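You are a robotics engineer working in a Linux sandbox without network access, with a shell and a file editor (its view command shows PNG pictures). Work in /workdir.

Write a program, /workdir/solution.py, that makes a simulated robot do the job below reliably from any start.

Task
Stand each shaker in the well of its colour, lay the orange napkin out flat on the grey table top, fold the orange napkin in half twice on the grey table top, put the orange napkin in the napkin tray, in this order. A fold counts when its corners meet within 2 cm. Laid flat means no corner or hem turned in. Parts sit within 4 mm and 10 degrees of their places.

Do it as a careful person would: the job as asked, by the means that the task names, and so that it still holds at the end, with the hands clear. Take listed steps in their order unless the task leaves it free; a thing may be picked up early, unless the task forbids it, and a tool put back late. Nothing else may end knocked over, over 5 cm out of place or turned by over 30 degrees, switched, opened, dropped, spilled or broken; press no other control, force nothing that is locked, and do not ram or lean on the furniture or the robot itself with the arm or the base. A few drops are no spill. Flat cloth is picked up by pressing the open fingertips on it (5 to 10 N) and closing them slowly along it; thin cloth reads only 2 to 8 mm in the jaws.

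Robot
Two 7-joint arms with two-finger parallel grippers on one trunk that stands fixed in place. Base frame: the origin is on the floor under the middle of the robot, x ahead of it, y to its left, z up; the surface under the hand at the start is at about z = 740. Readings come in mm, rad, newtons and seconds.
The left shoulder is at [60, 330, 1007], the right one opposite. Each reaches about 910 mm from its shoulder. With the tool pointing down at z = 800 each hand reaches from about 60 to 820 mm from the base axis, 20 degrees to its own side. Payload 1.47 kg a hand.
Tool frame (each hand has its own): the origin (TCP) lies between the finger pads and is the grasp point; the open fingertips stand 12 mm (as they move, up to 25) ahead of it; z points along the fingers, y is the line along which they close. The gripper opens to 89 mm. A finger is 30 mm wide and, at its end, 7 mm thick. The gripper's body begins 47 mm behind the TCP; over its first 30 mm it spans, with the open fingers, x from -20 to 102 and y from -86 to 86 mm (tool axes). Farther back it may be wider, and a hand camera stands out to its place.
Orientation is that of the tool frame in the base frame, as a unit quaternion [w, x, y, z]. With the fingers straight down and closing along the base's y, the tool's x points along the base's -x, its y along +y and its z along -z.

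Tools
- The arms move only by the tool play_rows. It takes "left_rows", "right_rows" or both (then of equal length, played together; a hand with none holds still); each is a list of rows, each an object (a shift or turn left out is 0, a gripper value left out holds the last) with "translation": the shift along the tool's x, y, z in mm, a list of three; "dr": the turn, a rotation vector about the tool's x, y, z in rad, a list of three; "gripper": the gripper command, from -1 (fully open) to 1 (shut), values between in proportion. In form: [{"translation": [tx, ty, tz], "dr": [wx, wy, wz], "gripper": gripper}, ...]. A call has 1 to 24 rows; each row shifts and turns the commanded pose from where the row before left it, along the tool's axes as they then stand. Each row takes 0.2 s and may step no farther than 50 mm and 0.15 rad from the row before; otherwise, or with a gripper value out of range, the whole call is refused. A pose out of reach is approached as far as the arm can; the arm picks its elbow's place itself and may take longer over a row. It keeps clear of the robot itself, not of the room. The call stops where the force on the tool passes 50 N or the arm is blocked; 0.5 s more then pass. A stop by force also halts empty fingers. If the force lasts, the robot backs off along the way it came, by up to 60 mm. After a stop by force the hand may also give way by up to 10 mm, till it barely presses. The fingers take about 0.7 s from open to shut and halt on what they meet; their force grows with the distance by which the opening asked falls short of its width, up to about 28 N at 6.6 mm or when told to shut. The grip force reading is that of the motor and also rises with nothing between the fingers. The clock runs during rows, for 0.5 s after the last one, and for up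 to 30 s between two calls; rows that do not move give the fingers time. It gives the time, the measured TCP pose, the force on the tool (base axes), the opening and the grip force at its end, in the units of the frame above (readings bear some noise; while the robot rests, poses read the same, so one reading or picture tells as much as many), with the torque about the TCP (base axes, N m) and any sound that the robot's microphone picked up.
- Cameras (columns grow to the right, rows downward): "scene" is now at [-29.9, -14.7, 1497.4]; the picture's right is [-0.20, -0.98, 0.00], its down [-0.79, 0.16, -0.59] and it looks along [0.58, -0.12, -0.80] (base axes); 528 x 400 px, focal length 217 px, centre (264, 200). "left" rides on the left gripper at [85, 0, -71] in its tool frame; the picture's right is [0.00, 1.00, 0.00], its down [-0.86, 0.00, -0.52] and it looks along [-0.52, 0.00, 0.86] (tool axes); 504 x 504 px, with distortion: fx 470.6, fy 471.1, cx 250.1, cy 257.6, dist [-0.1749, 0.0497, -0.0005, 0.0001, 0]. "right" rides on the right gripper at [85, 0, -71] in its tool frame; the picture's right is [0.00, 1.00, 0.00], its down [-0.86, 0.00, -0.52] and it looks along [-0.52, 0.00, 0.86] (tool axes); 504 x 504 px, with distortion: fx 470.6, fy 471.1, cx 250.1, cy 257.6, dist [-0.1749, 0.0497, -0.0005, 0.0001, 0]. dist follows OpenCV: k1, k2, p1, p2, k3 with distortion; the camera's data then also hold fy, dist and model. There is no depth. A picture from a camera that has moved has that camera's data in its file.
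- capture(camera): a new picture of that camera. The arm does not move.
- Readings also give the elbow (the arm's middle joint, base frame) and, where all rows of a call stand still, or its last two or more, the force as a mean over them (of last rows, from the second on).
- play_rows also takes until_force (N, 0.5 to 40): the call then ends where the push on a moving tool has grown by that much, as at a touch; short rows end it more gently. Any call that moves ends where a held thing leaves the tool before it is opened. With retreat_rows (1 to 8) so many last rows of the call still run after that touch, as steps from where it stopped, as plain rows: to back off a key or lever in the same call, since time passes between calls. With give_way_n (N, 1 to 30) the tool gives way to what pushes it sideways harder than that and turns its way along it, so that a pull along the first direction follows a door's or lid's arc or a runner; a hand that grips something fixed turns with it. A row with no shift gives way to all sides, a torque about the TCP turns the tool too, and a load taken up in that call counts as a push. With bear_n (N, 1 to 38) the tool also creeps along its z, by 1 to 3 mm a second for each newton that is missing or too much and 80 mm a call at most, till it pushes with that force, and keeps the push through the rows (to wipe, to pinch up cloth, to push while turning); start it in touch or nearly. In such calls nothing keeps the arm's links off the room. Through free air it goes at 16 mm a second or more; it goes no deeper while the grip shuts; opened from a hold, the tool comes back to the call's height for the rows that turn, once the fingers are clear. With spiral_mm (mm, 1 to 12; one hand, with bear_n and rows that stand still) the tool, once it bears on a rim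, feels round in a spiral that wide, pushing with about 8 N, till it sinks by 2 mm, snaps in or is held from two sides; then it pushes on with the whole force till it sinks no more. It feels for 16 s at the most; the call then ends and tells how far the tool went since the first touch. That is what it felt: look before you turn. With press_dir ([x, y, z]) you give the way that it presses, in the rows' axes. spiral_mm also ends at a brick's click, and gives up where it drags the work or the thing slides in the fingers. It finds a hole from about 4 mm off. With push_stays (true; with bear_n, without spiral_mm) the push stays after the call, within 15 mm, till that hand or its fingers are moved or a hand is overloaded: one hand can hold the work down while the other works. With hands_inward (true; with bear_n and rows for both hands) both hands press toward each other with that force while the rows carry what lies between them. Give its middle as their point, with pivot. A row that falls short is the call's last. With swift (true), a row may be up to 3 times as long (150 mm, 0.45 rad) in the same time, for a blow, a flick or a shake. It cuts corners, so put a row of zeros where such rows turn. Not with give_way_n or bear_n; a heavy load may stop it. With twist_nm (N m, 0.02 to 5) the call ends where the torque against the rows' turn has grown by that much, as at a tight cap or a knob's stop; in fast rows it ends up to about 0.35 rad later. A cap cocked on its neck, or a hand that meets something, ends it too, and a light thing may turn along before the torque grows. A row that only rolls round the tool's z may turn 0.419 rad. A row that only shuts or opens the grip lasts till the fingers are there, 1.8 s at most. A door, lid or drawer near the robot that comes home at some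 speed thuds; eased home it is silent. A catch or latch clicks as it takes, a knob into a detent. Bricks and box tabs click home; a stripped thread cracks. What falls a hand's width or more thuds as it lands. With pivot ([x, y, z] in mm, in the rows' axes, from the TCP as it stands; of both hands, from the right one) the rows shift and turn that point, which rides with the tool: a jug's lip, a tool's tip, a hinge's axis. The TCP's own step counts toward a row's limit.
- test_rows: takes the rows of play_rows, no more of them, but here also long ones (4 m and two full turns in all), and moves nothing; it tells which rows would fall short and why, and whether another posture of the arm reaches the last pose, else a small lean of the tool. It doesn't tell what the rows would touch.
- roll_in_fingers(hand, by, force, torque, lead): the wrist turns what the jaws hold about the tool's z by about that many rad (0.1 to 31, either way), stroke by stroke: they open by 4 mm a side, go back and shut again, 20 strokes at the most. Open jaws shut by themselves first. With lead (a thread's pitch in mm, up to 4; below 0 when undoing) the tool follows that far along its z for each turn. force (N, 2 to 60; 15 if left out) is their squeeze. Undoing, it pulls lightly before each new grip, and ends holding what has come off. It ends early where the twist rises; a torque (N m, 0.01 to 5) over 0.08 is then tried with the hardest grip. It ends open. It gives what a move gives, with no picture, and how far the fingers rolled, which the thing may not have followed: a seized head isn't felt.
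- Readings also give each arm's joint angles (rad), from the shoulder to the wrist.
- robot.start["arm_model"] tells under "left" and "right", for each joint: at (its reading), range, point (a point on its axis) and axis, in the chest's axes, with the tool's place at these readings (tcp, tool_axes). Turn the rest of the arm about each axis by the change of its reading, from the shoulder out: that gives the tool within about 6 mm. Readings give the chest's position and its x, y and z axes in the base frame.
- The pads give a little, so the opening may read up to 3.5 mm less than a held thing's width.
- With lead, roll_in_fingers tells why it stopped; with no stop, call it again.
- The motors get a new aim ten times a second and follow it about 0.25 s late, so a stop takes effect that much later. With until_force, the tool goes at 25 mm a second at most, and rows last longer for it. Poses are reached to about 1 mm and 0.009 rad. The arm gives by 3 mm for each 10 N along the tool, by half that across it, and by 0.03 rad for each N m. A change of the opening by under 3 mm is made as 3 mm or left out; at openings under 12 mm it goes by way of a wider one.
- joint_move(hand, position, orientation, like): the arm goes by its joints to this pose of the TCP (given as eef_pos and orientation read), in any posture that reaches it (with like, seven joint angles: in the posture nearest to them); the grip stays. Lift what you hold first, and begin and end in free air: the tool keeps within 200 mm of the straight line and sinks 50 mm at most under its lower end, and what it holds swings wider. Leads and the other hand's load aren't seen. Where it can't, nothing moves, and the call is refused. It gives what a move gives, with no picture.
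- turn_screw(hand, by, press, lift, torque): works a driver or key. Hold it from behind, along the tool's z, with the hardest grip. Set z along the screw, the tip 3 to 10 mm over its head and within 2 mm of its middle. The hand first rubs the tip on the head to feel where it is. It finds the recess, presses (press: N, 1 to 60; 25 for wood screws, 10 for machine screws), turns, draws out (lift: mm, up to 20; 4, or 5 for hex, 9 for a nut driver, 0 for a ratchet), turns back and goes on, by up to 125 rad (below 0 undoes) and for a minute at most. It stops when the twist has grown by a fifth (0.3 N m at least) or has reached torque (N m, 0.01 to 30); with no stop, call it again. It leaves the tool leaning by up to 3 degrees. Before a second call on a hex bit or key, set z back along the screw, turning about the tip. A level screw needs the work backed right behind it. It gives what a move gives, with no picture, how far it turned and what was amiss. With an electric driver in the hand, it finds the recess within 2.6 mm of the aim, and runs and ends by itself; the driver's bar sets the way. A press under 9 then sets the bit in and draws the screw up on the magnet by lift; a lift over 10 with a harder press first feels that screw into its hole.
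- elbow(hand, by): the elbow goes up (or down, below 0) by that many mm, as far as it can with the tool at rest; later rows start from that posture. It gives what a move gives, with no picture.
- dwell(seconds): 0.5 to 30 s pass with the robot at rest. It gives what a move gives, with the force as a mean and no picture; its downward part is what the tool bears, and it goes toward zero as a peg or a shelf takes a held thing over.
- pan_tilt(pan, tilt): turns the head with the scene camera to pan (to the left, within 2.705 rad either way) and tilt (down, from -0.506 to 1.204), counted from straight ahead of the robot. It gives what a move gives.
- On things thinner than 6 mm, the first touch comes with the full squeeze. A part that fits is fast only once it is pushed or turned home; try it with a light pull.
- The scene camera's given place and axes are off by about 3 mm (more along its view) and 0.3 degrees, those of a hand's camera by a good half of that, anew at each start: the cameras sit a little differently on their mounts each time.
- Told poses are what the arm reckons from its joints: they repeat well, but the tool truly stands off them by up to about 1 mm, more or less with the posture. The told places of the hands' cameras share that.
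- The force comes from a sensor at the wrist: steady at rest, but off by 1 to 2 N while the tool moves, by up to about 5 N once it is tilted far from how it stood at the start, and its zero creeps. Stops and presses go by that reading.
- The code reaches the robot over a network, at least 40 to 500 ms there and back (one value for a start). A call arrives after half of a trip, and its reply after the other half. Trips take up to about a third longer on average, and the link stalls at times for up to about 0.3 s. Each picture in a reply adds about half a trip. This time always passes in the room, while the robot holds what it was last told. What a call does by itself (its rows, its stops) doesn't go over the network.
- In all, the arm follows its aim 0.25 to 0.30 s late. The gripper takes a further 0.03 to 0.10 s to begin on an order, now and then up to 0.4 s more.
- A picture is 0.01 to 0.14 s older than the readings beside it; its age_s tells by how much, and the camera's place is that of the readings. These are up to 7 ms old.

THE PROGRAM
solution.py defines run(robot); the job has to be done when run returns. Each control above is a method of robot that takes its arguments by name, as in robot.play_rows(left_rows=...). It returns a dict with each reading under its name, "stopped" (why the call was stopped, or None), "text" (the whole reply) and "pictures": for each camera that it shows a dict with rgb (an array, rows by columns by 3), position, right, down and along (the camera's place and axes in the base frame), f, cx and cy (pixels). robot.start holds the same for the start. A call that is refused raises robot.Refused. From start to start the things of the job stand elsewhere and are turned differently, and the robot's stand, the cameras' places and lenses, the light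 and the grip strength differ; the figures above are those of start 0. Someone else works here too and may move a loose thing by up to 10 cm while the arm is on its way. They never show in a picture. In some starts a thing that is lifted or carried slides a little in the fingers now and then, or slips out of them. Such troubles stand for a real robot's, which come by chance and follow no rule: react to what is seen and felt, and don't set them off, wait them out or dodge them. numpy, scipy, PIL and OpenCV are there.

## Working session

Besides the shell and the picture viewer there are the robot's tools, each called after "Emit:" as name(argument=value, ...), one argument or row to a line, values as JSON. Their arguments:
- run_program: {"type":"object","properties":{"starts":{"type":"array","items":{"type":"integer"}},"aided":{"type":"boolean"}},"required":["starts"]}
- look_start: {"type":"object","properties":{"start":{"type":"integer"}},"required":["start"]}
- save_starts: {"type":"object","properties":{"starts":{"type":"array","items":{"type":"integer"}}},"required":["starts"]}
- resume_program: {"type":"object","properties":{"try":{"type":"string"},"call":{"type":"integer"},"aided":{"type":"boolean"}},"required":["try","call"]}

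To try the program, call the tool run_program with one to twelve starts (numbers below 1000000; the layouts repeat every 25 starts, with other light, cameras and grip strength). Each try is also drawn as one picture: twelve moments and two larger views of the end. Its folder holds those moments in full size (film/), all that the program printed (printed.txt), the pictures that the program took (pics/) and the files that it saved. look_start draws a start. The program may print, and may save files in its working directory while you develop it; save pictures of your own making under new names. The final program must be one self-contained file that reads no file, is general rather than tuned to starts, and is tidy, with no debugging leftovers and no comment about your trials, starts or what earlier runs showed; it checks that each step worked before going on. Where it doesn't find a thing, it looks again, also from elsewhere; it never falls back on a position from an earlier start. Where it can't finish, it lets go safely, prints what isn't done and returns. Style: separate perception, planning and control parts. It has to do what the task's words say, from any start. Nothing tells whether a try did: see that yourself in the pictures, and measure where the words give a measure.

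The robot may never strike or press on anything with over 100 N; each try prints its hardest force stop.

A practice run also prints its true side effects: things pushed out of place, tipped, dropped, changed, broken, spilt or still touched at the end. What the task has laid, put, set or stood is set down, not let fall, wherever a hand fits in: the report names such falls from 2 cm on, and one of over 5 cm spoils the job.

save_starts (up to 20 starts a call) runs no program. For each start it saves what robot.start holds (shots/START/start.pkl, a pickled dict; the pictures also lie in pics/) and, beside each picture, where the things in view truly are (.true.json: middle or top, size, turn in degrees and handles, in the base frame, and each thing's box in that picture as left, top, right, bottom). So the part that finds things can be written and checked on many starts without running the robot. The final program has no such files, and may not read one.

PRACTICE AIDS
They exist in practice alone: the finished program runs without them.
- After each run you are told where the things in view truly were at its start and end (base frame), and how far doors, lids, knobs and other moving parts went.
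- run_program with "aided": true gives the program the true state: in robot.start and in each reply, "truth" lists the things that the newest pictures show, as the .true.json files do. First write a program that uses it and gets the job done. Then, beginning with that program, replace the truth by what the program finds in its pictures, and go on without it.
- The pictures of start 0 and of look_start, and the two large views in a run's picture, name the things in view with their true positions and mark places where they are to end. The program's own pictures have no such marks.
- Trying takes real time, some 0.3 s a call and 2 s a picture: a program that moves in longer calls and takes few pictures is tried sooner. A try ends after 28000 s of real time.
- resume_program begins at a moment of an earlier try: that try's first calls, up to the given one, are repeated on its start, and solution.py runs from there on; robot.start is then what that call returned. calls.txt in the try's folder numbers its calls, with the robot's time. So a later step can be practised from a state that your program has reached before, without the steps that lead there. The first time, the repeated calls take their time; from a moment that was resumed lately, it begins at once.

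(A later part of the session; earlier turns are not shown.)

```bash
cd /workdir && cat src/c_napkin.py && cat src/e_clothplan.py | head -150
```

```text
# ---- napkin ------------------------------------------------------------------------------------------

@dataclass
class Corner:
    """A tip of the napkin's outline, so many mm along that outline."""
    tip: np.ndarray
    outward: np.ndarray
    along: int
    sharpness: float = 0.0      # 1 where two straight hems meet squarely; a fold is rounded
    bared: float = 30.0         # how far both hems run straight from the tip
    doubt: float = 2.0          # minus the logarithm of the chance that it is one of the cloth's own corners


def fit_line(points):
    """A point and the direction of the straight line through these points, strays being left out."""
    weight = np.ones(len(points))
    for scale in (8.0, 4.0, 2.0, 2.0):
        middle = np.average(points, axis=0, weights=weight)
        way = np.linalg.svd((points - middle) * np.sqrt(weight)[:, None], full_matrices=False)[2][0]
        weight = 1 / (1 + ((points - middle) @ left_of(way) / scale) ** 2)
    return middle, way


def crossing_of(first, second):
    (a, u), (b, v) = first, second
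    return a + u * np.linalg.lstsq(np.column_stack([u, -v]), b - a, rcond=None)[0][0]


class Napkin:
    """The napkin as one picture shows it from above."""

    def __init__(self, picture, grid, z):
        self.grid, self.z, self.eye = grid, z, picture.place
        self.colours, seen = picture.top_view(grid, z)
        mask = ndimage.binary_closing(orange_mask(self.colours) & seen, iterations=1)
        labels, count = ndimage.label(ndimage.binary_opening(mask, iterations=int(5 / grid.step)))
        sizes = np.bincount(labels.ravel())[1:] * grid.step ** 2
        if count == 0 or sizes.max() < 600:
            raise Trouble("the napkin is not in view")
        body = labels == 1 + sizes.argmax()
        self.mask = ndimage.binary_fill_holes(ndimage.binary_dilation(body, iterations=int(12 / grid.step), mask=mask))
        self.spread = self.mask.sum() * (grid.step / NAPKIN_SIDE) ** 2      # the share of it that shows
        self.centre = grid.xy[self.mask].mean(0)
        self.in_view = ndimage.minimum_filter(seen, int(12 / grid.step), mode="constant")
        self.cut_off = bool((self.mask & ~self.in_view).any())
        self.outline = self._outline()
        self.corners = self._corners()
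        self.quad = self._quad()

    def _outline(self):
        """The outline, anticlockwise, with a point every mm."""
        contours, _ = cv2.findContours(self.mask.astype(np.uint8), cv2.RETR_EXTERNAL, cv2.CHAIN_APPROX_NONE)
        points = self.grid.place(max(contours, key=len)[:, 0, ::-1])
        points = ndimage.gaussian_filter1d(points, 1.0, axis=0, mode="wrap")
        if cv2.contourArea(points.astype(np.float32), oriented=True) < 0:
            points = points[::-1]
        lengths = np.concatenate([[0], np.cumsum(np.linalg.norm(np.diff(points, axis=0), axis=1))])
        return np.column_stack([np.interp(np.arange(0, lengths[-1]), lengths, points[:, k]) for k in range(2)])

    def _openings(self, reach):
        """The angle of the outline at each point, measured to the points so far before and after it."""
        before, after = (np.roll(self.outline, shift, 0) - self.outline for shift in (reach, -reach))
        return (np.arctan2(before[:, 1], before[:, 0]) - np.arctan2(after[:, 1], after[:, 0])) % (2 * math.pi)

    def _tips(self, reach, spacing):
        opening = self._openings(reach)
        tips = np.flatnonzero((opening == ndimage.minimum_filter1d(opening, spacing, mode="wrap")) & (opening < math.radians(132)))
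        return [int(index) for index in tips if self.grid.read(self.in_view, self.outline[index], order=0)]

    def _sharp_corner(self, index):
        """The corner in which two straight stretches of the outline meet here, or None."""
        points = np.roll(self.outline, -index, 0)
        legs = [points[sign * np.arange(4, 19)] for sign in (-1, 1)]
        lines = [(middle, way * np.sign(way @ (middle - points[0]))) for middle, way in map(fit_line, legs)]
        angle = math.acos(np.clip(lines[0][1] @ lines[1][1], -1, 1))
        if not math.radians(40) < angle < math.radians(135):
            return None
        tip = crossing_of(*lines)
        bluntness = max(norm(tip - points[0]) * math.tan(angle / 2) - 1.5, 0)
        bend = max(np.abs((leg - middle) @ left_of(way)).max() for leg, (middle, way) in zip(legs, lines))
        sharpness = math.exp(-((angle - math.pi / 2) / 0.45) ** 2 - (bluntness / 1.8) ** 2 - max(bend - 0.4, 0) ** 2)
        strays = [np.abs((points[sign * np.arange(4, 60)] - middle) @ left_of(way)) for sign, (middle, way) in zip((-1, 1), lines)]
        bared = 4.0 + np.argmax(np.append(np.maximum(*strays) > 5.0, True))
        return Corner(tip, -unit(lines[0][1] + lines[1][1]), index, sharpness, bared) if sharpness > 0.25 else None

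    def blunt_corner(self, index):
        """Any point of the outline, taken as a corner."""
        points = np.roll(self.outline, -index, 0)
        return Corner(points[0], -left_of(unit(points[45] - points[-45])), index)

    def _corners(self):
        """Sharp and blunt tips; the cloth's own corners tend to be sharp, pointed and far from its middle."""
        corners = list(filter(None, map(self._sharp_corner, self._tips(12, 21))))
        corners += [self.blunt_corner(index) for index in self._tips(45, 61)
                    if all(norm(self.outline[index] - corner.tip) > 22.0 for corner in corners)]
        opening = self._openings(45)
        for corner in corners:
            odds = 2.0 + 2.4 * corner.sharpness ** 3 + max(norm(corner.tip - self.centre) - 120.0, 0.0) / 53.0 - 1.4 * opening[corner.along]
            corner.doubt = math.log1p(math.exp(-odds))
        return corners

    def hem_between(self, first, second):
        """The outline from one corner on to another."""
        return np.roll(self.outline, -first.along, 0)[:(second.along - first.along) % len(self.outline)]

    def _quad(self):
        """The four straight lines that follow the outline best, away from its corners; side 0 faces the robot."""
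        box = cv2.boxPoints(cv2.minAreaRect(self.outline.astype(np.float32))).astype(float)
        box = Quad(box[np.argsort([azimuth(corner - box.mean(0)) for corner in box])])
        offsets = self.outline - box.corners[:, None]
        depths = np.array([offset @ left_of(unit(side)) for offset, side in zip(offsets, box.sides)])
        lines = []
        for k, side in enumerate(box.sides):
            share = offsets[k] @ side / (side @ side)
            points = self.outline[(depths.argmin(0) == k) & (np.abs(share - 0.5) < 0.42)]
            lines.append(fit_line(points) if len(points) > 20 else (box.corners[k], unit(side)))
        return Quad(np.array([crossing_of(lines[k - 1], lines[k]) for k in range(4)])).facing(heading(math.pi))

    def corner_gaps(self):
        """How far the cloth stays short of each corner of its quad."""
        return np.linalg.norm(self.outline - self.quad.corners[:, None], axis=-1).min(1)

    def dents(self):
        """How far the hems stray from the quad in the quarter round each corner, the corner itself left out."""
        depths = np.min([(self.outline - corner) @ left_of(unit(side)) for corner, side in zip(self.quad.corners, self.quad.sides)], axis=0)
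        distances = np.linalg.norm(self.outline - self.quad.corners[:, None], axis=-1)
        return np.array([np.abs(depths[(distances.argmin(0) == k) & (distances[k] > 30.0)]).max(initial=0.0) for k in range(4)])

    def rumpling(self):
        """The area, in square mm, over which shading shows ridges or edges inside the outline."""
        grey = np.log(self.colours[..., 0] + 0.02)
        weight = ndimage.binary_erosion(self.mask, iterations=2).astype(np.float32)
        fine, coarse = (cv2.GaussianBlur(grey * weight, (0, 0), sigma / self.grid.step)
                        / (cv2.GaussianBlur(weight, (0, 0), sigma / self.grid.step) + 1e-6) for sigma in (1.0, 5.0))
        inside = ndimage.binary_erosion(self.mask, iterations=int(7 / self.grid.step))
        return float((inside & (np.abs(fine - coarse) > 0.05)).sum() * self.grid.step ** 2)

    def is_unmoved(self, picture):
        """Whether a later picture, which may show only a part of it, agrees with this one."""
        colours, seen = picture.top_view(self.grid, self.z)
        seen &= np.linalg.norm(self.grid.xy - picture.place[:2], axis=-1) < 220.0
        orange = ndimage.binary_closing(orange_mask(colours), iterations=2)
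        differs = ndimage.binary_opening((orange != self.mask) & seen & self.in_view, iterations=int(5 / self.grid.step))
        return differs.sum() * self.grid.step ** 2 < 500.0


def corner_flaws(views, quad):
    """How far each corner of a quad is turned in and how high it stands, by its shift between two slanted views."""
    diagonals = np.array([quad.diagonal(k) for k in range(4)])
    gaps, slants = [], []
    for view in views:
        corners = view.quad.facing(-left_of(quad.sides[0])).corners
        gaps.append((corners * diagonals).sum(1) - (view.outline @ diagonals.T).max(0))
        slants.append(((corners - view.eye[:2]) * diagonals).sum(1) / (view.eye[2] - TABLE_Z))
    heights = np.maximum((gaps[1] - gaps[0]) / (slants[0] - slants[1]), 0.0)
    return np.mean(gaps + heights * slants, axis=0), heights


def hem_crossing(picture, quad, k, z):
    """Where the two hems at a corner of a quad would meet, as a close picture shows them."""
    close = Napkin(picture, Grid.around(quad.corners[k], 130, 1.0), z)
    offsets = close.outline[close.grid.read(close.in_view, close.outline, order=0) > 0] - quad.corners[k]
    lines = []
    for way in (unit(quad.sides[k]), -unit(quad.sides[k - 1])):
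        along, across = offsets @ way, offsets @ left_of(way)
        hem = (along > 40.0) & (along < 115.0) & (np.abs(across) < 28.0)
        if hem.sum() < 20:
            raise Trouble("the napkin has been moved")
        lines.append((quad.corners[k] + np.median(across[hem]) * left_of(way), way))
    return crossing_of(*lines)


def corner_shift(picture, quad, numbers, z):
    """How far these corners of a quad have moved, as a close picture shows them; zero if it shows none."""
    close = Napkin(picture, Grid.around(quad.corners[numbers].mean(0), 120, 0.8), z)
    shifts = [corner.tip - quad.corners[k] for corner in close.corners for k in numbers
              if corner.sharpness and norm(corner.tip - quad.corners[k]) < 35 and corner.outward @ quad.diagonal(k) > 0.85]
    return np.mean(shifts, axis=0) if shifts else np.zeros(2)


def trailing_angle(picture, pinch, ahead):
    """By how much the napkin that trails behind a pinch is turned from this direction; zero if too little of it shows."""
    grid = Grid.around(pinch, 190, 2.0)
    colours, seen = picture.top_view(grid, TABLE_Z + 8.0)
    offsets = pinch - grid.xy[ndimage.binary_opening(orange_mask(colours) & seen, iterations=3)]
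    distances = np.linalg.norm(offsets, axis=1)
    tail = offsets[(distances > 80.0) & (distances < 190.0) & (offsets @ ahead > 0.2 * distances)]
    return wrap(azimuth(tail.mean(0)) - azimuth(ahead)) if len(tail) * grid.step ** 2 > 2500.0 else 0.0


def find_napkin(pictures):
    """The middle of the largest orange patch on the table, or None."""
    colours, seen = mosaic(pictures, SURVEY_GRID, TABLE_Z + 10)
    labels, count = ndimage.label(ndimage.binary_opening(orange_mask(colours) & seen, iterations=6))
    if count == 0:
        return None
    return SURVEY_GRID.xy[labels == 1 + np.bincount(labels.ravel())[1:].argmax()].mean(0)


def without_camera_error(quads, yaws):
    """A quad from two views at different yaws: the error of the camera's mount turns with the yaw and drops out."""
    first, second = quads[0], quads[1].facing(-left_of(quads[0].sides[0]))
    seen = [quad.centre @ [1, 1j] for quad in (first, second)]
    turns = np.exp(1j * np.array(yaws))
    centre = (seen[0] * turns[1] - seen[1] * turns[0]) / (turns[1] - turns[0])
    return Quad((first.corners - first.centre + second.corners - second.centre) / 2 + [centre.real, centre.imag])


def bare_table(pictures, table, slabs, before):
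    """For each cell of the survey grid, how far it lies inside the bare table top; under the napkin it is as before."""
    grid = SURVEY_GRID
    colours, seen = mosaic(pictures, grid, TABLE_Z)
    colours = cv2.GaussianBlur(colours, (0, 0), 1.0)
    _, saturation, value = hsv(colours)
    grey = (saturation < 0.2) & (value > 0.35 * np.median(value[seen]))
    cloth = ndimage.binary_fill_holes(ndimage.binary_opening(orange_mask(colours), iterations=3))
    taken = ndimage.binary_opening(np.where(ndimage.binary_dilation(cloth, iterations=8), before < 0, seen & ~grey))
    taken |= ndimage.binary_opening(~seen, iterations=12) | (table.margin(grid.xy) < 0)
    for slab in slabs:
        taken |= slab.distance(grid.xy) < 2.0
    return (ndimage.distance_transform_edt(~taken) - ndimage.distance_transform_edt(taken)) * grid.step


# ---- napkin ------------------------------------------------------------------------------------------

TIP_PINCHES = {"all layers": (-6.0, 40.0), "deeper": (-6.0, 48.0), "top layer": (10.0, 56.0)}   # both fingers' way in from the tip
SURE_PAIR = 4.5                     # up to this doubt, two corners are taken at once
FLAT_GAPS = (6.0, 7.5, 9.5)         # by how much a corner may stay short, after so many strokes
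FLAT_HEIGHT = 10.0                  # and how high it may stand
BEND_WAY = ((28, 28), (55, 50), (90, 52), (120, 30), (128, 4))   # of a tip that is bent back: depth and height
FOLD_INSET = 17.0                   # a pinch on the first fold's line lies this far from the hem
FOLD_GAP = 40.0
FOLD_HANG = 122.0                   # the length by which the halves hang under the fingertips
SWEEP_LEAD = 6.0                    # the outer finger of a sweep starts this far beyond the cloth
HEM_DEPTH = 46.0                    # and the inner one stands this far inside
CORNER_DEPTHS = (27.0, 31.0, 35.0, 40.0)    # in turn; the deeper a pinch on the closed corner, the more it draws the top layer
LAYER = 0.85                        # the cloth's thickness under a fingertip
FLIP_RISE = ((-0.88, 0.42, 0.0), (-0.5, 0.8, 0.0), (0.05, 0.95, 0.0), (0.6, 0.62, -0.25))
FLIP_FALL = ((0.92, 0.35, 0.25), (1.11, 0.0, 0.5))   # place and height in radii about the fold's line, and the lean
TRAY_WAY = ((0, 12), (10, 16), (50, 34), (110, 50), (170, 50), (232, 44), (255, 16))   # distance before the end, fingertips' height
TRAY_CHECKS = (232, 170, 110)       # there the hand is turned so that the napkin trails in line


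def is_spread(napkin):
    """Whether the napkin lies open, but for flaws at its corners."""
    return napkin.quad.lengths.min() > 0.9 * NAPKIN_SIDE and napkin.spread > 0.9 and napkin.corner_gaps().max() < 32.0


def wavy_corners(napkin, slack):
    """For each corner of the open napkin, whether a hem near it is dented or gathered by more than the slack."""
    gathered = napkin.quad.lengths < NAPKIN_SIDE - 1.5 * slack
    return (napkin.dents() > slack) | gathered | np.roll(gathered, 1)


def is_folded(napkin, folds, slack):
    """Whether the napkin lies as the smooth rectangle that so many folds give, to within about this slack."""
    wanted = NAPKIN_SIDE * np.array([0.5, 0.5, 1 / folds, 1 / folds])
    return (np.abs(np.sort(napkin.quad.lengths) - wanted).max() < slack and napkin.corner_gaps().max() < 1.3 * slack
            and napkin.dents().max() < 1.1 * slack and napkin.rumpling() < (600.0, 3500.0)[folds - 1])


def overhang(world, napkin):
    """How far the napkin reaches beyond the tray's outside."""
    return world.tray.distance(napkin.outline).max()


def laying_way(length, drag):
    """The fingertips' way, as (distance before the end, height), that lays hanging cloth down with its hem trailing.

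    The hem meets the table at a shallow angle and is dragged on, so that it cannot tuck under.
    """
    run = np.array([0.0, 0.33, 0.6, 0.79, 0.93, 1.0]) * length + np.array([0.0, 0.65, 0.85, 0.93, 1.0, 1.0]) * drag
    heights = np.array([1.0, 0.87, 0.65, 0.43, 0.2, 0.0]) * length
    return [(run[-1] + 38.0, length + 15.0), *zip(run[-1] - run, heights)]


@dataclass
class Stroke:
    """Pressed on the cloth, the fingers' middle slides from start to end while their opening changes."""
    start: np.ndarray
    end: np.ndarray
    yaw: float
    gaps: tuple
    lean: tuple = (0.0, 0.0)    # of the tool's back end, as a vector of the plan

    @property
    def frame(self):
        return leaned(tool_frame(self.yaw), self.lean, norm(self.lean))

    def reverse(self):
        return replace(self, start=self.end, end=self.start, gaps=self.gaps[::-1])


def edge_pinch(edge, outward, yaw, depths, layers, drawing=False):
    """A pinch between two depths inside an edge; the outer finger comes to the inner, or both move if it is drawing.

    An outer finger that starts beyond the edge runs on the table and pushes all layers before it.
    """
    gap, middle = depths[1] - depths[0], edge - np.mean(depths) * outward
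    lean = (layers * LAYER / gap if depths[0] < 0 else 0.0) * outward
    return Stroke(middle, middle if drawing else edge - depths[1] * outward, yaw, (gap, 0.0), lean)


def smoothing_stroke(corner, outward, yaw, gap):
    """The inner finger holds the cloth down behind a tip that is turned in, while the outer one strokes it out."""
    depth = float(np.clip(2.0 * gap + 22.0, 46.0, 84.0))
    inner, gaps = corner - depth * outward, (12.0, depth + 2.0)
    return Stroke(inner + gaps[0] / 2 * outward, inner + gaps[1] / 2 * outward, yaw, gaps, -0.02 * outward)


def unrolling_stroke(corner, outward, yaw, gap):
    """The shut fingers draw the cloth inward, over a tip that is tucked under it."""
    return Stroke(corner - (gap + 9.0) * outward, corner - (3.0 * gap + 25.0) * outward, yaw, (0.0, 0.0))


def reaching_pose(hand, xy, height, frame):
    """A fingertip pose, leaned toward the shoulder as far as the arm's reach asks for."""
    for lean in np.arange(0.0, 0.7, 0.04):
        pose = fingertip_pose(xy, height, leaned(frame, SHOULDERS[hand][:2] - xy, lean))
        if reach_margin(hand, *pose) > 18.0:
            break
    return pose


def pinch_cost(world, hand, point, yaw):
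    position, frame = fingertip_pose(point, world.floor(point), tool_frame(yaw))
    room = max(SURVEY_GRID.read(world.bare, point), -world.tray.distance(point))
    if abs(wrap(yaw - outward_yaw(hand, point))) > 2.6 or room < 6.0:
        return math.inf
    return pose_cost(world, hand, position, frame, 46.0, (), 100.0) + max(0.0, 24.0 - room) / 2.0


def best_pinch(world, point, direction):
    """The hand and the yaw for a pinch here that closes along this direction: (cost, hand, yaw)."""
    yaws = {hand: closing_yaw(direction, outward_yaw(hand, point)) for hand in HANDS}
    return min((pinch_cost(world, hand, point, yaw) - SIDES[hand] * point[1] / 200.0, hand, yaw)
               for hand, yaw in yaws.items())


def square_of(area):
    return Quad(np.array([area.point(*NAPKIN_SIDE / 2 * np.array(signs)) for signs in ((-1, 1), (-1, -1), (1, -1), (1, 1))]))


def corner_pinch(world, quad, k):
    """The cost, the hand and the yaw for work on a corner of the flat napkin."""
    return best_pinch(world, quad.corners[k] - 21.0 * quad.diagonal(k), quad.diagonal(k))


def plan_work_area(world):
    """The bare place within easy reach of both hands on which the napkin is spread."""
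    centres = Grid((330, -300), (600, 300), 8.0).xy.reshape(-1, 2)
    patch = Grid.around((0, 0), NAPKIN_SIDE / 2, NAPKIN_SIDE / 14).xy.reshape(-1, 2)
    options = []
    for yaw in np.radians(np.arange(-30, 31, 10)):
        points = centres[:, None] + patch @ np.array([heading(yaw), left_of(heading(yaw))])
        room = SURVEY_GRID.read(world.bare, points).min(-1)
        landing = points + 50.0 * heading(yaw)      # the hem first meets the table this far beyond
        elbow_room = np.min([world.stand.distance(landing), world.tray.distance(landing) + 10.0, world.tray.distance(points) - 10.0], (0, 2))
        costs = np.linalg.norm(centres - (410, 0), axis=1) / 12 + 20 * abs(yaw) - np.minimum(room, 36.0) - np.minimum(elbow_room, 45.0) / 3
        options += [(cost, Slab(centre, float(yaw), (NAPKIN_SIDE, NAPKIN_SIDE), TABLE_Z)) for cost, centre in zip(costs[room > -15.0], centres[room > -15.0])]
    if not options:
        raise Trouble("there is no room on the table to spread the napkin")
    options = sorted(options, key=lambda option: option[0])[:40]
    return min(options, key=lambda option: option[0] + sum(min(corner_pinch(world, square_of(option[1]), k)[0], 12.0) for k in range(4)))[1]


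def tray_diagonal(tray, direction):
    """Of the four directions along the tray's diagonals, the one nearest to a given one."""
    return heading(azimuth(direction) + wrap(tray.yaw + math.pi / 4 - azimuth(direction), math.pi / 2))


def plan_stand_retreat(world):
    """A shift of the stand that takes it out of the napkin's way over the work area and into the tray; None if none is due."""
```

```bash
cd /workdir && cat src/e_clothplan.py | tail -n +151
```

```text
    area, tray = world.work_area, world.tray
    ahead = tray_diagonal(tray, tray.centre - area.centre)
    lane = Slab(tray.centre - 130.0 * ahead, azimuth(ahead), (260.0, NAPKIN_SIDE / math.sqrt(2)), TABLE_Z)
    needed = np.vstack([area.moved(50.0 * heading(area.yaw), 0.0).outline(), lane.outline()])

    def gain(shift):
        return min(world.stand.moved(shift, 0.0).distance(needed).min(), 50.0) - norm(shift) / 8.0

    if gain(np.zeros(2)) > -5.0:
        return None
    shifts = sorted(Grid((-40, -140), (140, 140), 10.0).xy.reshape(-1, 2), key=gain, reverse=True)
    return next((shift for shift in shifts if gain(shift) > gain(np.zeros(2)) + 5.0
                 and stand_has_room(world, shift, 0.0) and plan_stand_grip(world, shift, 0.0)), None)


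@dataclass
class TouchUp:
    """Work on one corner of the open napkin, which is turned in by this gap."""
    kind: str               # "stroke" it outward, "bend" it back or "unroll" it from under the cloth
    corner: int
    gap: float


def plan_touch_ups(world, napkin, gaps, heights):
    """What is due at the corners that are turned in, curled up or wavy; None if one of them does not yield."""
    due = []
    for k, (gap, height, wavy) in enumerate(zip(gaps, heights, wavy_corners(napkin, 6.5))):
        done = [job.kind for job in world.touch_ups if job.corner == k]
        if height > FLAT_HEIGHT + 2.0 * done.count("bend") and gap < 16.0 and done.count("bend") < 2:
            due.append(TouchUp("bend", k, gap))
        elif gap > FLAT_GAPS[min(done.count("stroke"), 2)]:
            if "unroll" in done or done.count("stroke") > 3:
                return None
            if done[-2:] == ["stroke", "stroke"]:
                return [TouchUp("unroll", k, gap)]
            due.append(TouchUp("stroke", k, gap))
        elif wavy and not done:
            due.append(TouchUp("stroke", k, 30.0))
    return due


def plan_slide(world, napkin, goal):
    """A hand and its stroke that draw the napkin toward a place by its leading edge, or None."""
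    shift = goal - napkin.centre
    shift, offsets = shift * min(1.0, 110.0 / norm(shift)), napkin.outline - napkin.centre
    lead = offsets @ unit(shift) - 0.4 * np.abs(offsets @ left_of(unit(shift)))
    start = napkin.outline[lead.argmax()] - 18.0 * unit(offsets[lead.argmax()])
    cost, hand, yaw = best_pinch(world, start, shift)
    if cost + pinch_cost(world, hand, start + shift, yaw) == math.inf:
        return None
    return hand, Stroke(start, start + shift, yaw, (0.0, 0.0))


def corner_point(corner):
    return corner.tip - np.mean(TIP_PINCHES["all layers"]) * corner.outward


@dataclass
class Spread:
    """How the hands hang the napkin from two corners; the first hand in corners grips first."""
    corners: dict
    yaws: dict              # of each hand as it pinches
    laid_yaws: dict         # and as it lays the cloth down
    lead: float             # +1: the held hem ends as the far one; -1: as the near one
    doubt: float            # that these are two neighbouring corners of the cloth


def laid_outward(area, hand, lead):
    """The direction in which a hand's corner points once the napkin lies in the work area."""
    return unit(area.point(lead, SIDES[hand]) - area.centre)


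def aside_pose(point, frame, other):
    """The pose in which a hand that has pinched here leaves room for a pinch at the other point."""
    away, span = unit(point - other), norm(point - other)
    lean = np.interp(span, (150.0, 260.0), (0.55, 0.0))
    return fingertip_pose(point + np.clip(118.0 - span, 0.0, 40.0) * away, 10.0, leaned(frame, away, lean))


def hands_apart(points, yaws):
    """The room between the first hand, shut and moved aside, and the second, open and upright."""
    first, second = points
    poses = ((aside_pose(points[first], tool_frame(yaws[first]), points[second]), 0.0),
             (fingertip_pose(points[second], 0.0, tool_frame(yaws[second])), 44.0))
    clouds = [position + gripper_points(gap) @ frame.T for (position, frame), gap in poses]
    return float(KDTree(clouds[0]).query(clouds[1])[0].min())


def spread_options(world, corners, lead, doubt):
    """The ways in which these hands can take these corners, each with its cost."""
    area = world.work_area
    points = {hand: corner_point(corner) for hand, corner in corners.items()}
    points = dict(sorted(points.items(), key=lambda item: -norm(item[1] - SHOULDERS[item[0]][:2])))
    turn = wrap(area.yaw + math.pi / 2 - azimuth(points["left"] - points["right"]))
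    if abs(turn) > 1.95:
        return
    twists = {hand: wrap(azimuth(laid_outward(area, hand, lead)) - azimuth(corners[hand].outward) - turn) for hand in HANDS}
    for flips in product((0.0, math.pi), repeat=2):
        laid = {hand: closing_yaw(laid_outward(area, hand, lead), flip) for hand, flip in zip(HANDS, flips)}
        yaws = {hand: laid[hand] - turn - twists[hand] for hand in HANDS}
        cost = 1.0 * turn ** 2 + 0.6 * lead + 0.5 * sum(twist ** 2 for twist in twists.values())
        for hand in HANDS:
            swings = (wrap(laid[hand] - outward_yaw(hand, area.centre)), wrap(yaws[hand] - outward_yaw(hand, points[hand])))
            cost += 0.15 * pinch_cost(world, hand, points[hand], yaws[hand]) + 0.15 * wrap(laid[hand]) ** 2
            if abs(swings[0]) > 2.6 or abs(swings[0] - turn - twists[hand] - swings[1]) > math.pi:
                cost = math.inf
        if cost < math.inf:
            room = hands_apart(points, yaws)
            if room > 12.0:
                yield cost + 20.0 / room + doubt, Spread({hand: corners[hand] for hand in points}, yaws, laid, lead, doubt)


def pair_doubt(world, napkin, first, second):
    """How unlikely it is that the napkin opens when hung from a corner and one that follows it on the outline.

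    The two ends of a long bundle will do as a last resort: hung from them, it bares its other corners.
    """
    hem, span = napkin.hem_between(first, second), norm(second.tip - first.tip)
    share = len(hem) / NAPKIN_SIDE
    if span < 110.0 or first.doubt + second.doubt > 1.4:
        return math.inf
    doubt = sum(4.0 * corner.doubt + max(0.0, 45.0 - corner.bared) / 12.0 + 4.0 * max(0.0, world.leads_to_creases(corner.outward))
                + 1.5 * any(norm(corner.tip - point) < 60.0 for point in world.tried) for corner in (first, second))
    if span > NAPKIN_SIDE + 12.0 or share > 1.2:
        return doubt + 5.0 if span > 250.0 and napkin.spread < 0.6 else math.inf
    passed = [corner for corner in napkin.corners if 0 < len(napkin.hem_between(first, corner)) < len(hem)]
    doubt += 20.0 * max(0.0, share - 1.04) + sum(3.0 * corner.sharpness ** 4 for corner in passed)
    if napkin.spread > 0.65:
        doubt += np.abs((hem - first.tip) @ left_of(unit(second.tip - first.tip))).max() / 10.0 + max(0.0, 0.92 - share) * 15.0
    return doubt


def plan_spread(world, napkin):
    """The best way to hang the napkin from two corners, or None."""
    best_cost, best = 18.0, None
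    for first, second in permutations(napkin.corners, 2):
        doubt = pair_doubt(world, napkin, first, second) + world.chance.uniform(0.0, min(world.hangs, 3) / 2)
        for lead, taken in ((-1.0, {"left": first, "right": second}), (1.0, {"left": second, "right": first})):
            for cost, spread in spread_options(world, taken, lead, doubt) if doubt < best_cost else ():
                if cost < best_cost:
                    best_cost, best = cost, spread
    return best


@dataclass
class Fold:
    """The hands pinch the line of a fold, lift it and lay it down ahead of the two trailing halves."""
    pinches: dict
    lead: np.ndarray        # the side of the line on which the lower half lies, before it is lifted
    end: np.ndarray         # where the line's middle is laid down
    turn: float             # by which it turns on the way
    lean: float             # of the tools along their way, at its end


def plan_first_fold(world, quad):
    """Both hands take the ends of the line across the flat napkin, and lay it down away from the robot; or None."""
    area = world.work_area
    quad = quad.facing(-heading(area.yaw))
    a, b, c, d = quad.corners
    ends = {"left": (a + d) / 2, "right": (b + c) / 2}
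    across = unit(ends["left"] - ends["right"])
    points = {hand: end - SIDES[hand] * FOLD_INSET * across for hand, end in ends.items()}
    pinches = {hand: Stroke(point, point, azimuth(SIDES[hand] * across), (FOLD_GAP, 0.0)) for hand, point in points.items()}
    if any(pinch_cost(world, hand, pinch.start, pinch.yaw) == math.inf for hand, pinch in pinches.items()):
        return None
    lead = -left_of(across)
    return Fold(pinches, lead, area.point(55.0), wrap(area.yaw - azimuth(lead)), 0.6)


@dataclass
class Flip:
    """One hand takes one end of the folded strip and turns it over onto the other."""
    hand: str
    pinch: Stroke
    strip: Quad             # its side 0 is the end that is taken

    @property
    def ahead(self):
        return unit(self.strip.sides[1] - self.strip.sides[3])

    @property
    def radius(self):
        return (self.strip.centre - self.pinch.end) @ self.ahead + 4.0

    def pose(self, place, height, lean):
        return reaching_pose(self.hand, self.strip.centre + place * self.radius * self.ahead, max(height * self.radius, 14.0),
                             leaned(tool_frame(self.pinch.yaw), self.ahead, lean))

    def correction(self, shift):
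        """How to move the landing for a seen shift of the other end; sideways, the slanted view is off by a few mm."""
        sideways = shift @ left_of(self.ahead)
        return at_height(shift - np.clip(sideways, -6.0, 6.0) * left_of(self.ahead), 0.0)

    def leaving(self):
        """Poses and openings by which the lower finger stays while the upper lets the hem spring open, and strokes it down."""
        landing, frame = self.pose(*FLIP_FALL[-1])
        upward = frame[:, 1] * np.sign(frame[2, 1])
        way = [(3.0 * k, k, 11.0 * k) for k in range(1, 6)] + [(66.0, 10.0, 55.0), (76.0, 46.0, 55.0)]
        return [(landing + at_height(on * self.ahead, rise) + gap / 2 * upward + (tip_length(0.0) - tip_length(gap)) * frame[:, 2], frame, gap)
                for on, rise, gap in way]


def plan_second_fold(world, quad):
    """The flip that leaves the new crease toward the tray, else the other; or None."""
    along = unit(quad.sides[np.argmax(quad.lengths)])
    for outward in sorted((along, -along), key=lambda way: way @ (quad.centre - world.tray.centre)):
        strip = quad.facing(outward)
        outward, edge = unit(strip.sides[3] - strip.sides[1]), strip.corners[:2].mean(0)
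        for hand in sorted(HANDS, key=lambda hand: -SIDES[hand] * strip.centre[1]):
            pinch = edge_pinch(edge, outward, closing_yaw(outward, outward_yaw(hand, strip.centre)), (-SWEEP_LEAD, HEM_DEPTH), 2)
            if all(pinch_cost(world, hand, point, pinch.yaw) < math.inf for point in (pinch.start, 2 * strip.centre - pinch.start)):
                return Flip(hand, pinch, strip)
    return None


def plan_hem_press(world, quad):
    """The hand and its outward stroke at the open end of the hem that the second fold has brought on top; or None."""
    quad = quad.facing(-world.creases[1])
    corner, other = sorted(quad.corners[:2], key=lambda corner: corner @ world.creases[0])
    outward = -left_of(unit(quad.sides[0]))
    inner, gaps = corner + 30.0 * unit(other - corner) - 44.0 * outward, (12.0, 37.0)
    cost, hand, yaw = best_pinch(world, inner + 20.0 * outward, outward)
    stroke = Stroke(inner + gaps[0] / 2 * outward, inner + gaps[1] / 2 * outward, yaw, gaps, -0.02 * outward)
    return (hand, stroke) if cost < math.inf else None


@dataclass
class Tow:
    """One hand draws the folded napkin sideways onto the tray's diagonal, and then along it over the rim."""
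    hand: str
    pinch: Stroke
    end: np.ndarray
    ahead: np.ndarray
    run: float              # the fingertips meet the diagonal this far before their end

    @property
    def stations(self):
        return [self.run] + [before for before, _ in TRAY_WAY[::-1] if before < self.run]

    def pose(self, before, twist):
        return reaching_pose(self.hand, self.end - before * self.ahead, np.interp(before, *zip(*TRAY_WAY)),
                             tool_frame(closing_yaw(self.ahead, self.pinch.yaw) + twist))


def plan_tow(world, napkin):
    """The way into the tray, or None. All layers hang together at the closed corner alone, so it leads."""
    tray, quad = world.tray, napkin.quad
    outward = max(map(quad.diagonal, range(4)), key=world.leads_to_creases)
    ahead = tray_diagonal(tray, outward)
    run, least = max((tray.centre - quad.centre) @ ahead, 0.0), TRAY_WAY[-1][0]

    def room(run):
        way = np.vstack([np.linspace(end, tray.centre - run * ahead, 8) for end in (quad.centre, tray.centre - least * ahead)])
        return min(SURVEY_GRID.read(world.bare, way).min(), 100.0) + run / 100

    if tray.distance(quad.centre) > 0:
        run = max(np.arange(least, max(run, least) + 1, 10.0), key=room)
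    tip = quad.centre + ((napkin.outline - quad.centre) @ outward).max() * outward
    depth = CORNER_DEPTHS[min(world.misses, len(CORNER_DEPTHS) - 1)]
    for hand in sorted(HANDS, key=lambda hand: -SIDES[hand] * (quad.centre + tray.centre)[1]):
        pinch = edge_pinch(tip, outward, closing_yaw(outward, outward_yaw(hand, tray.centre)), (-SWEEP_LEAD, depth), 4)
        if pinch_cost(world, hand, pinch.start, pinch.yaw) < math.inf:
            return Tow(hand, pinch, tray.centre + (norm(pinch.end - quad.centre) + 6.0) * ahead, ahead, run)
    return None


def plan_draw(world, napkin):
    """A hand, a tip of the napkin by which it can draw it out, and the yaw of its pinch; or None."""
    options = []
    for tip in napkin.corners + [napkin.blunt_corner(index) for index in range(0, len(napkin.outline), 30)]:
        cost, hand, yaw = best_pinch(world, corner_point(tip), tip.outward)
        cost = 0.2 * cost + 2.0 * tip.doubt - min(tip.bared, 45.0) / 45.0 + 2.0 * world.leads_to_creases(tip.outward)
        options.append((cost + world.chance.uniform(0.0, 1.0), hand, tip, yaw))
    cost, *draw = min(options, key=lambda option: option[0])
    return draw if cost < math.inf else None
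```

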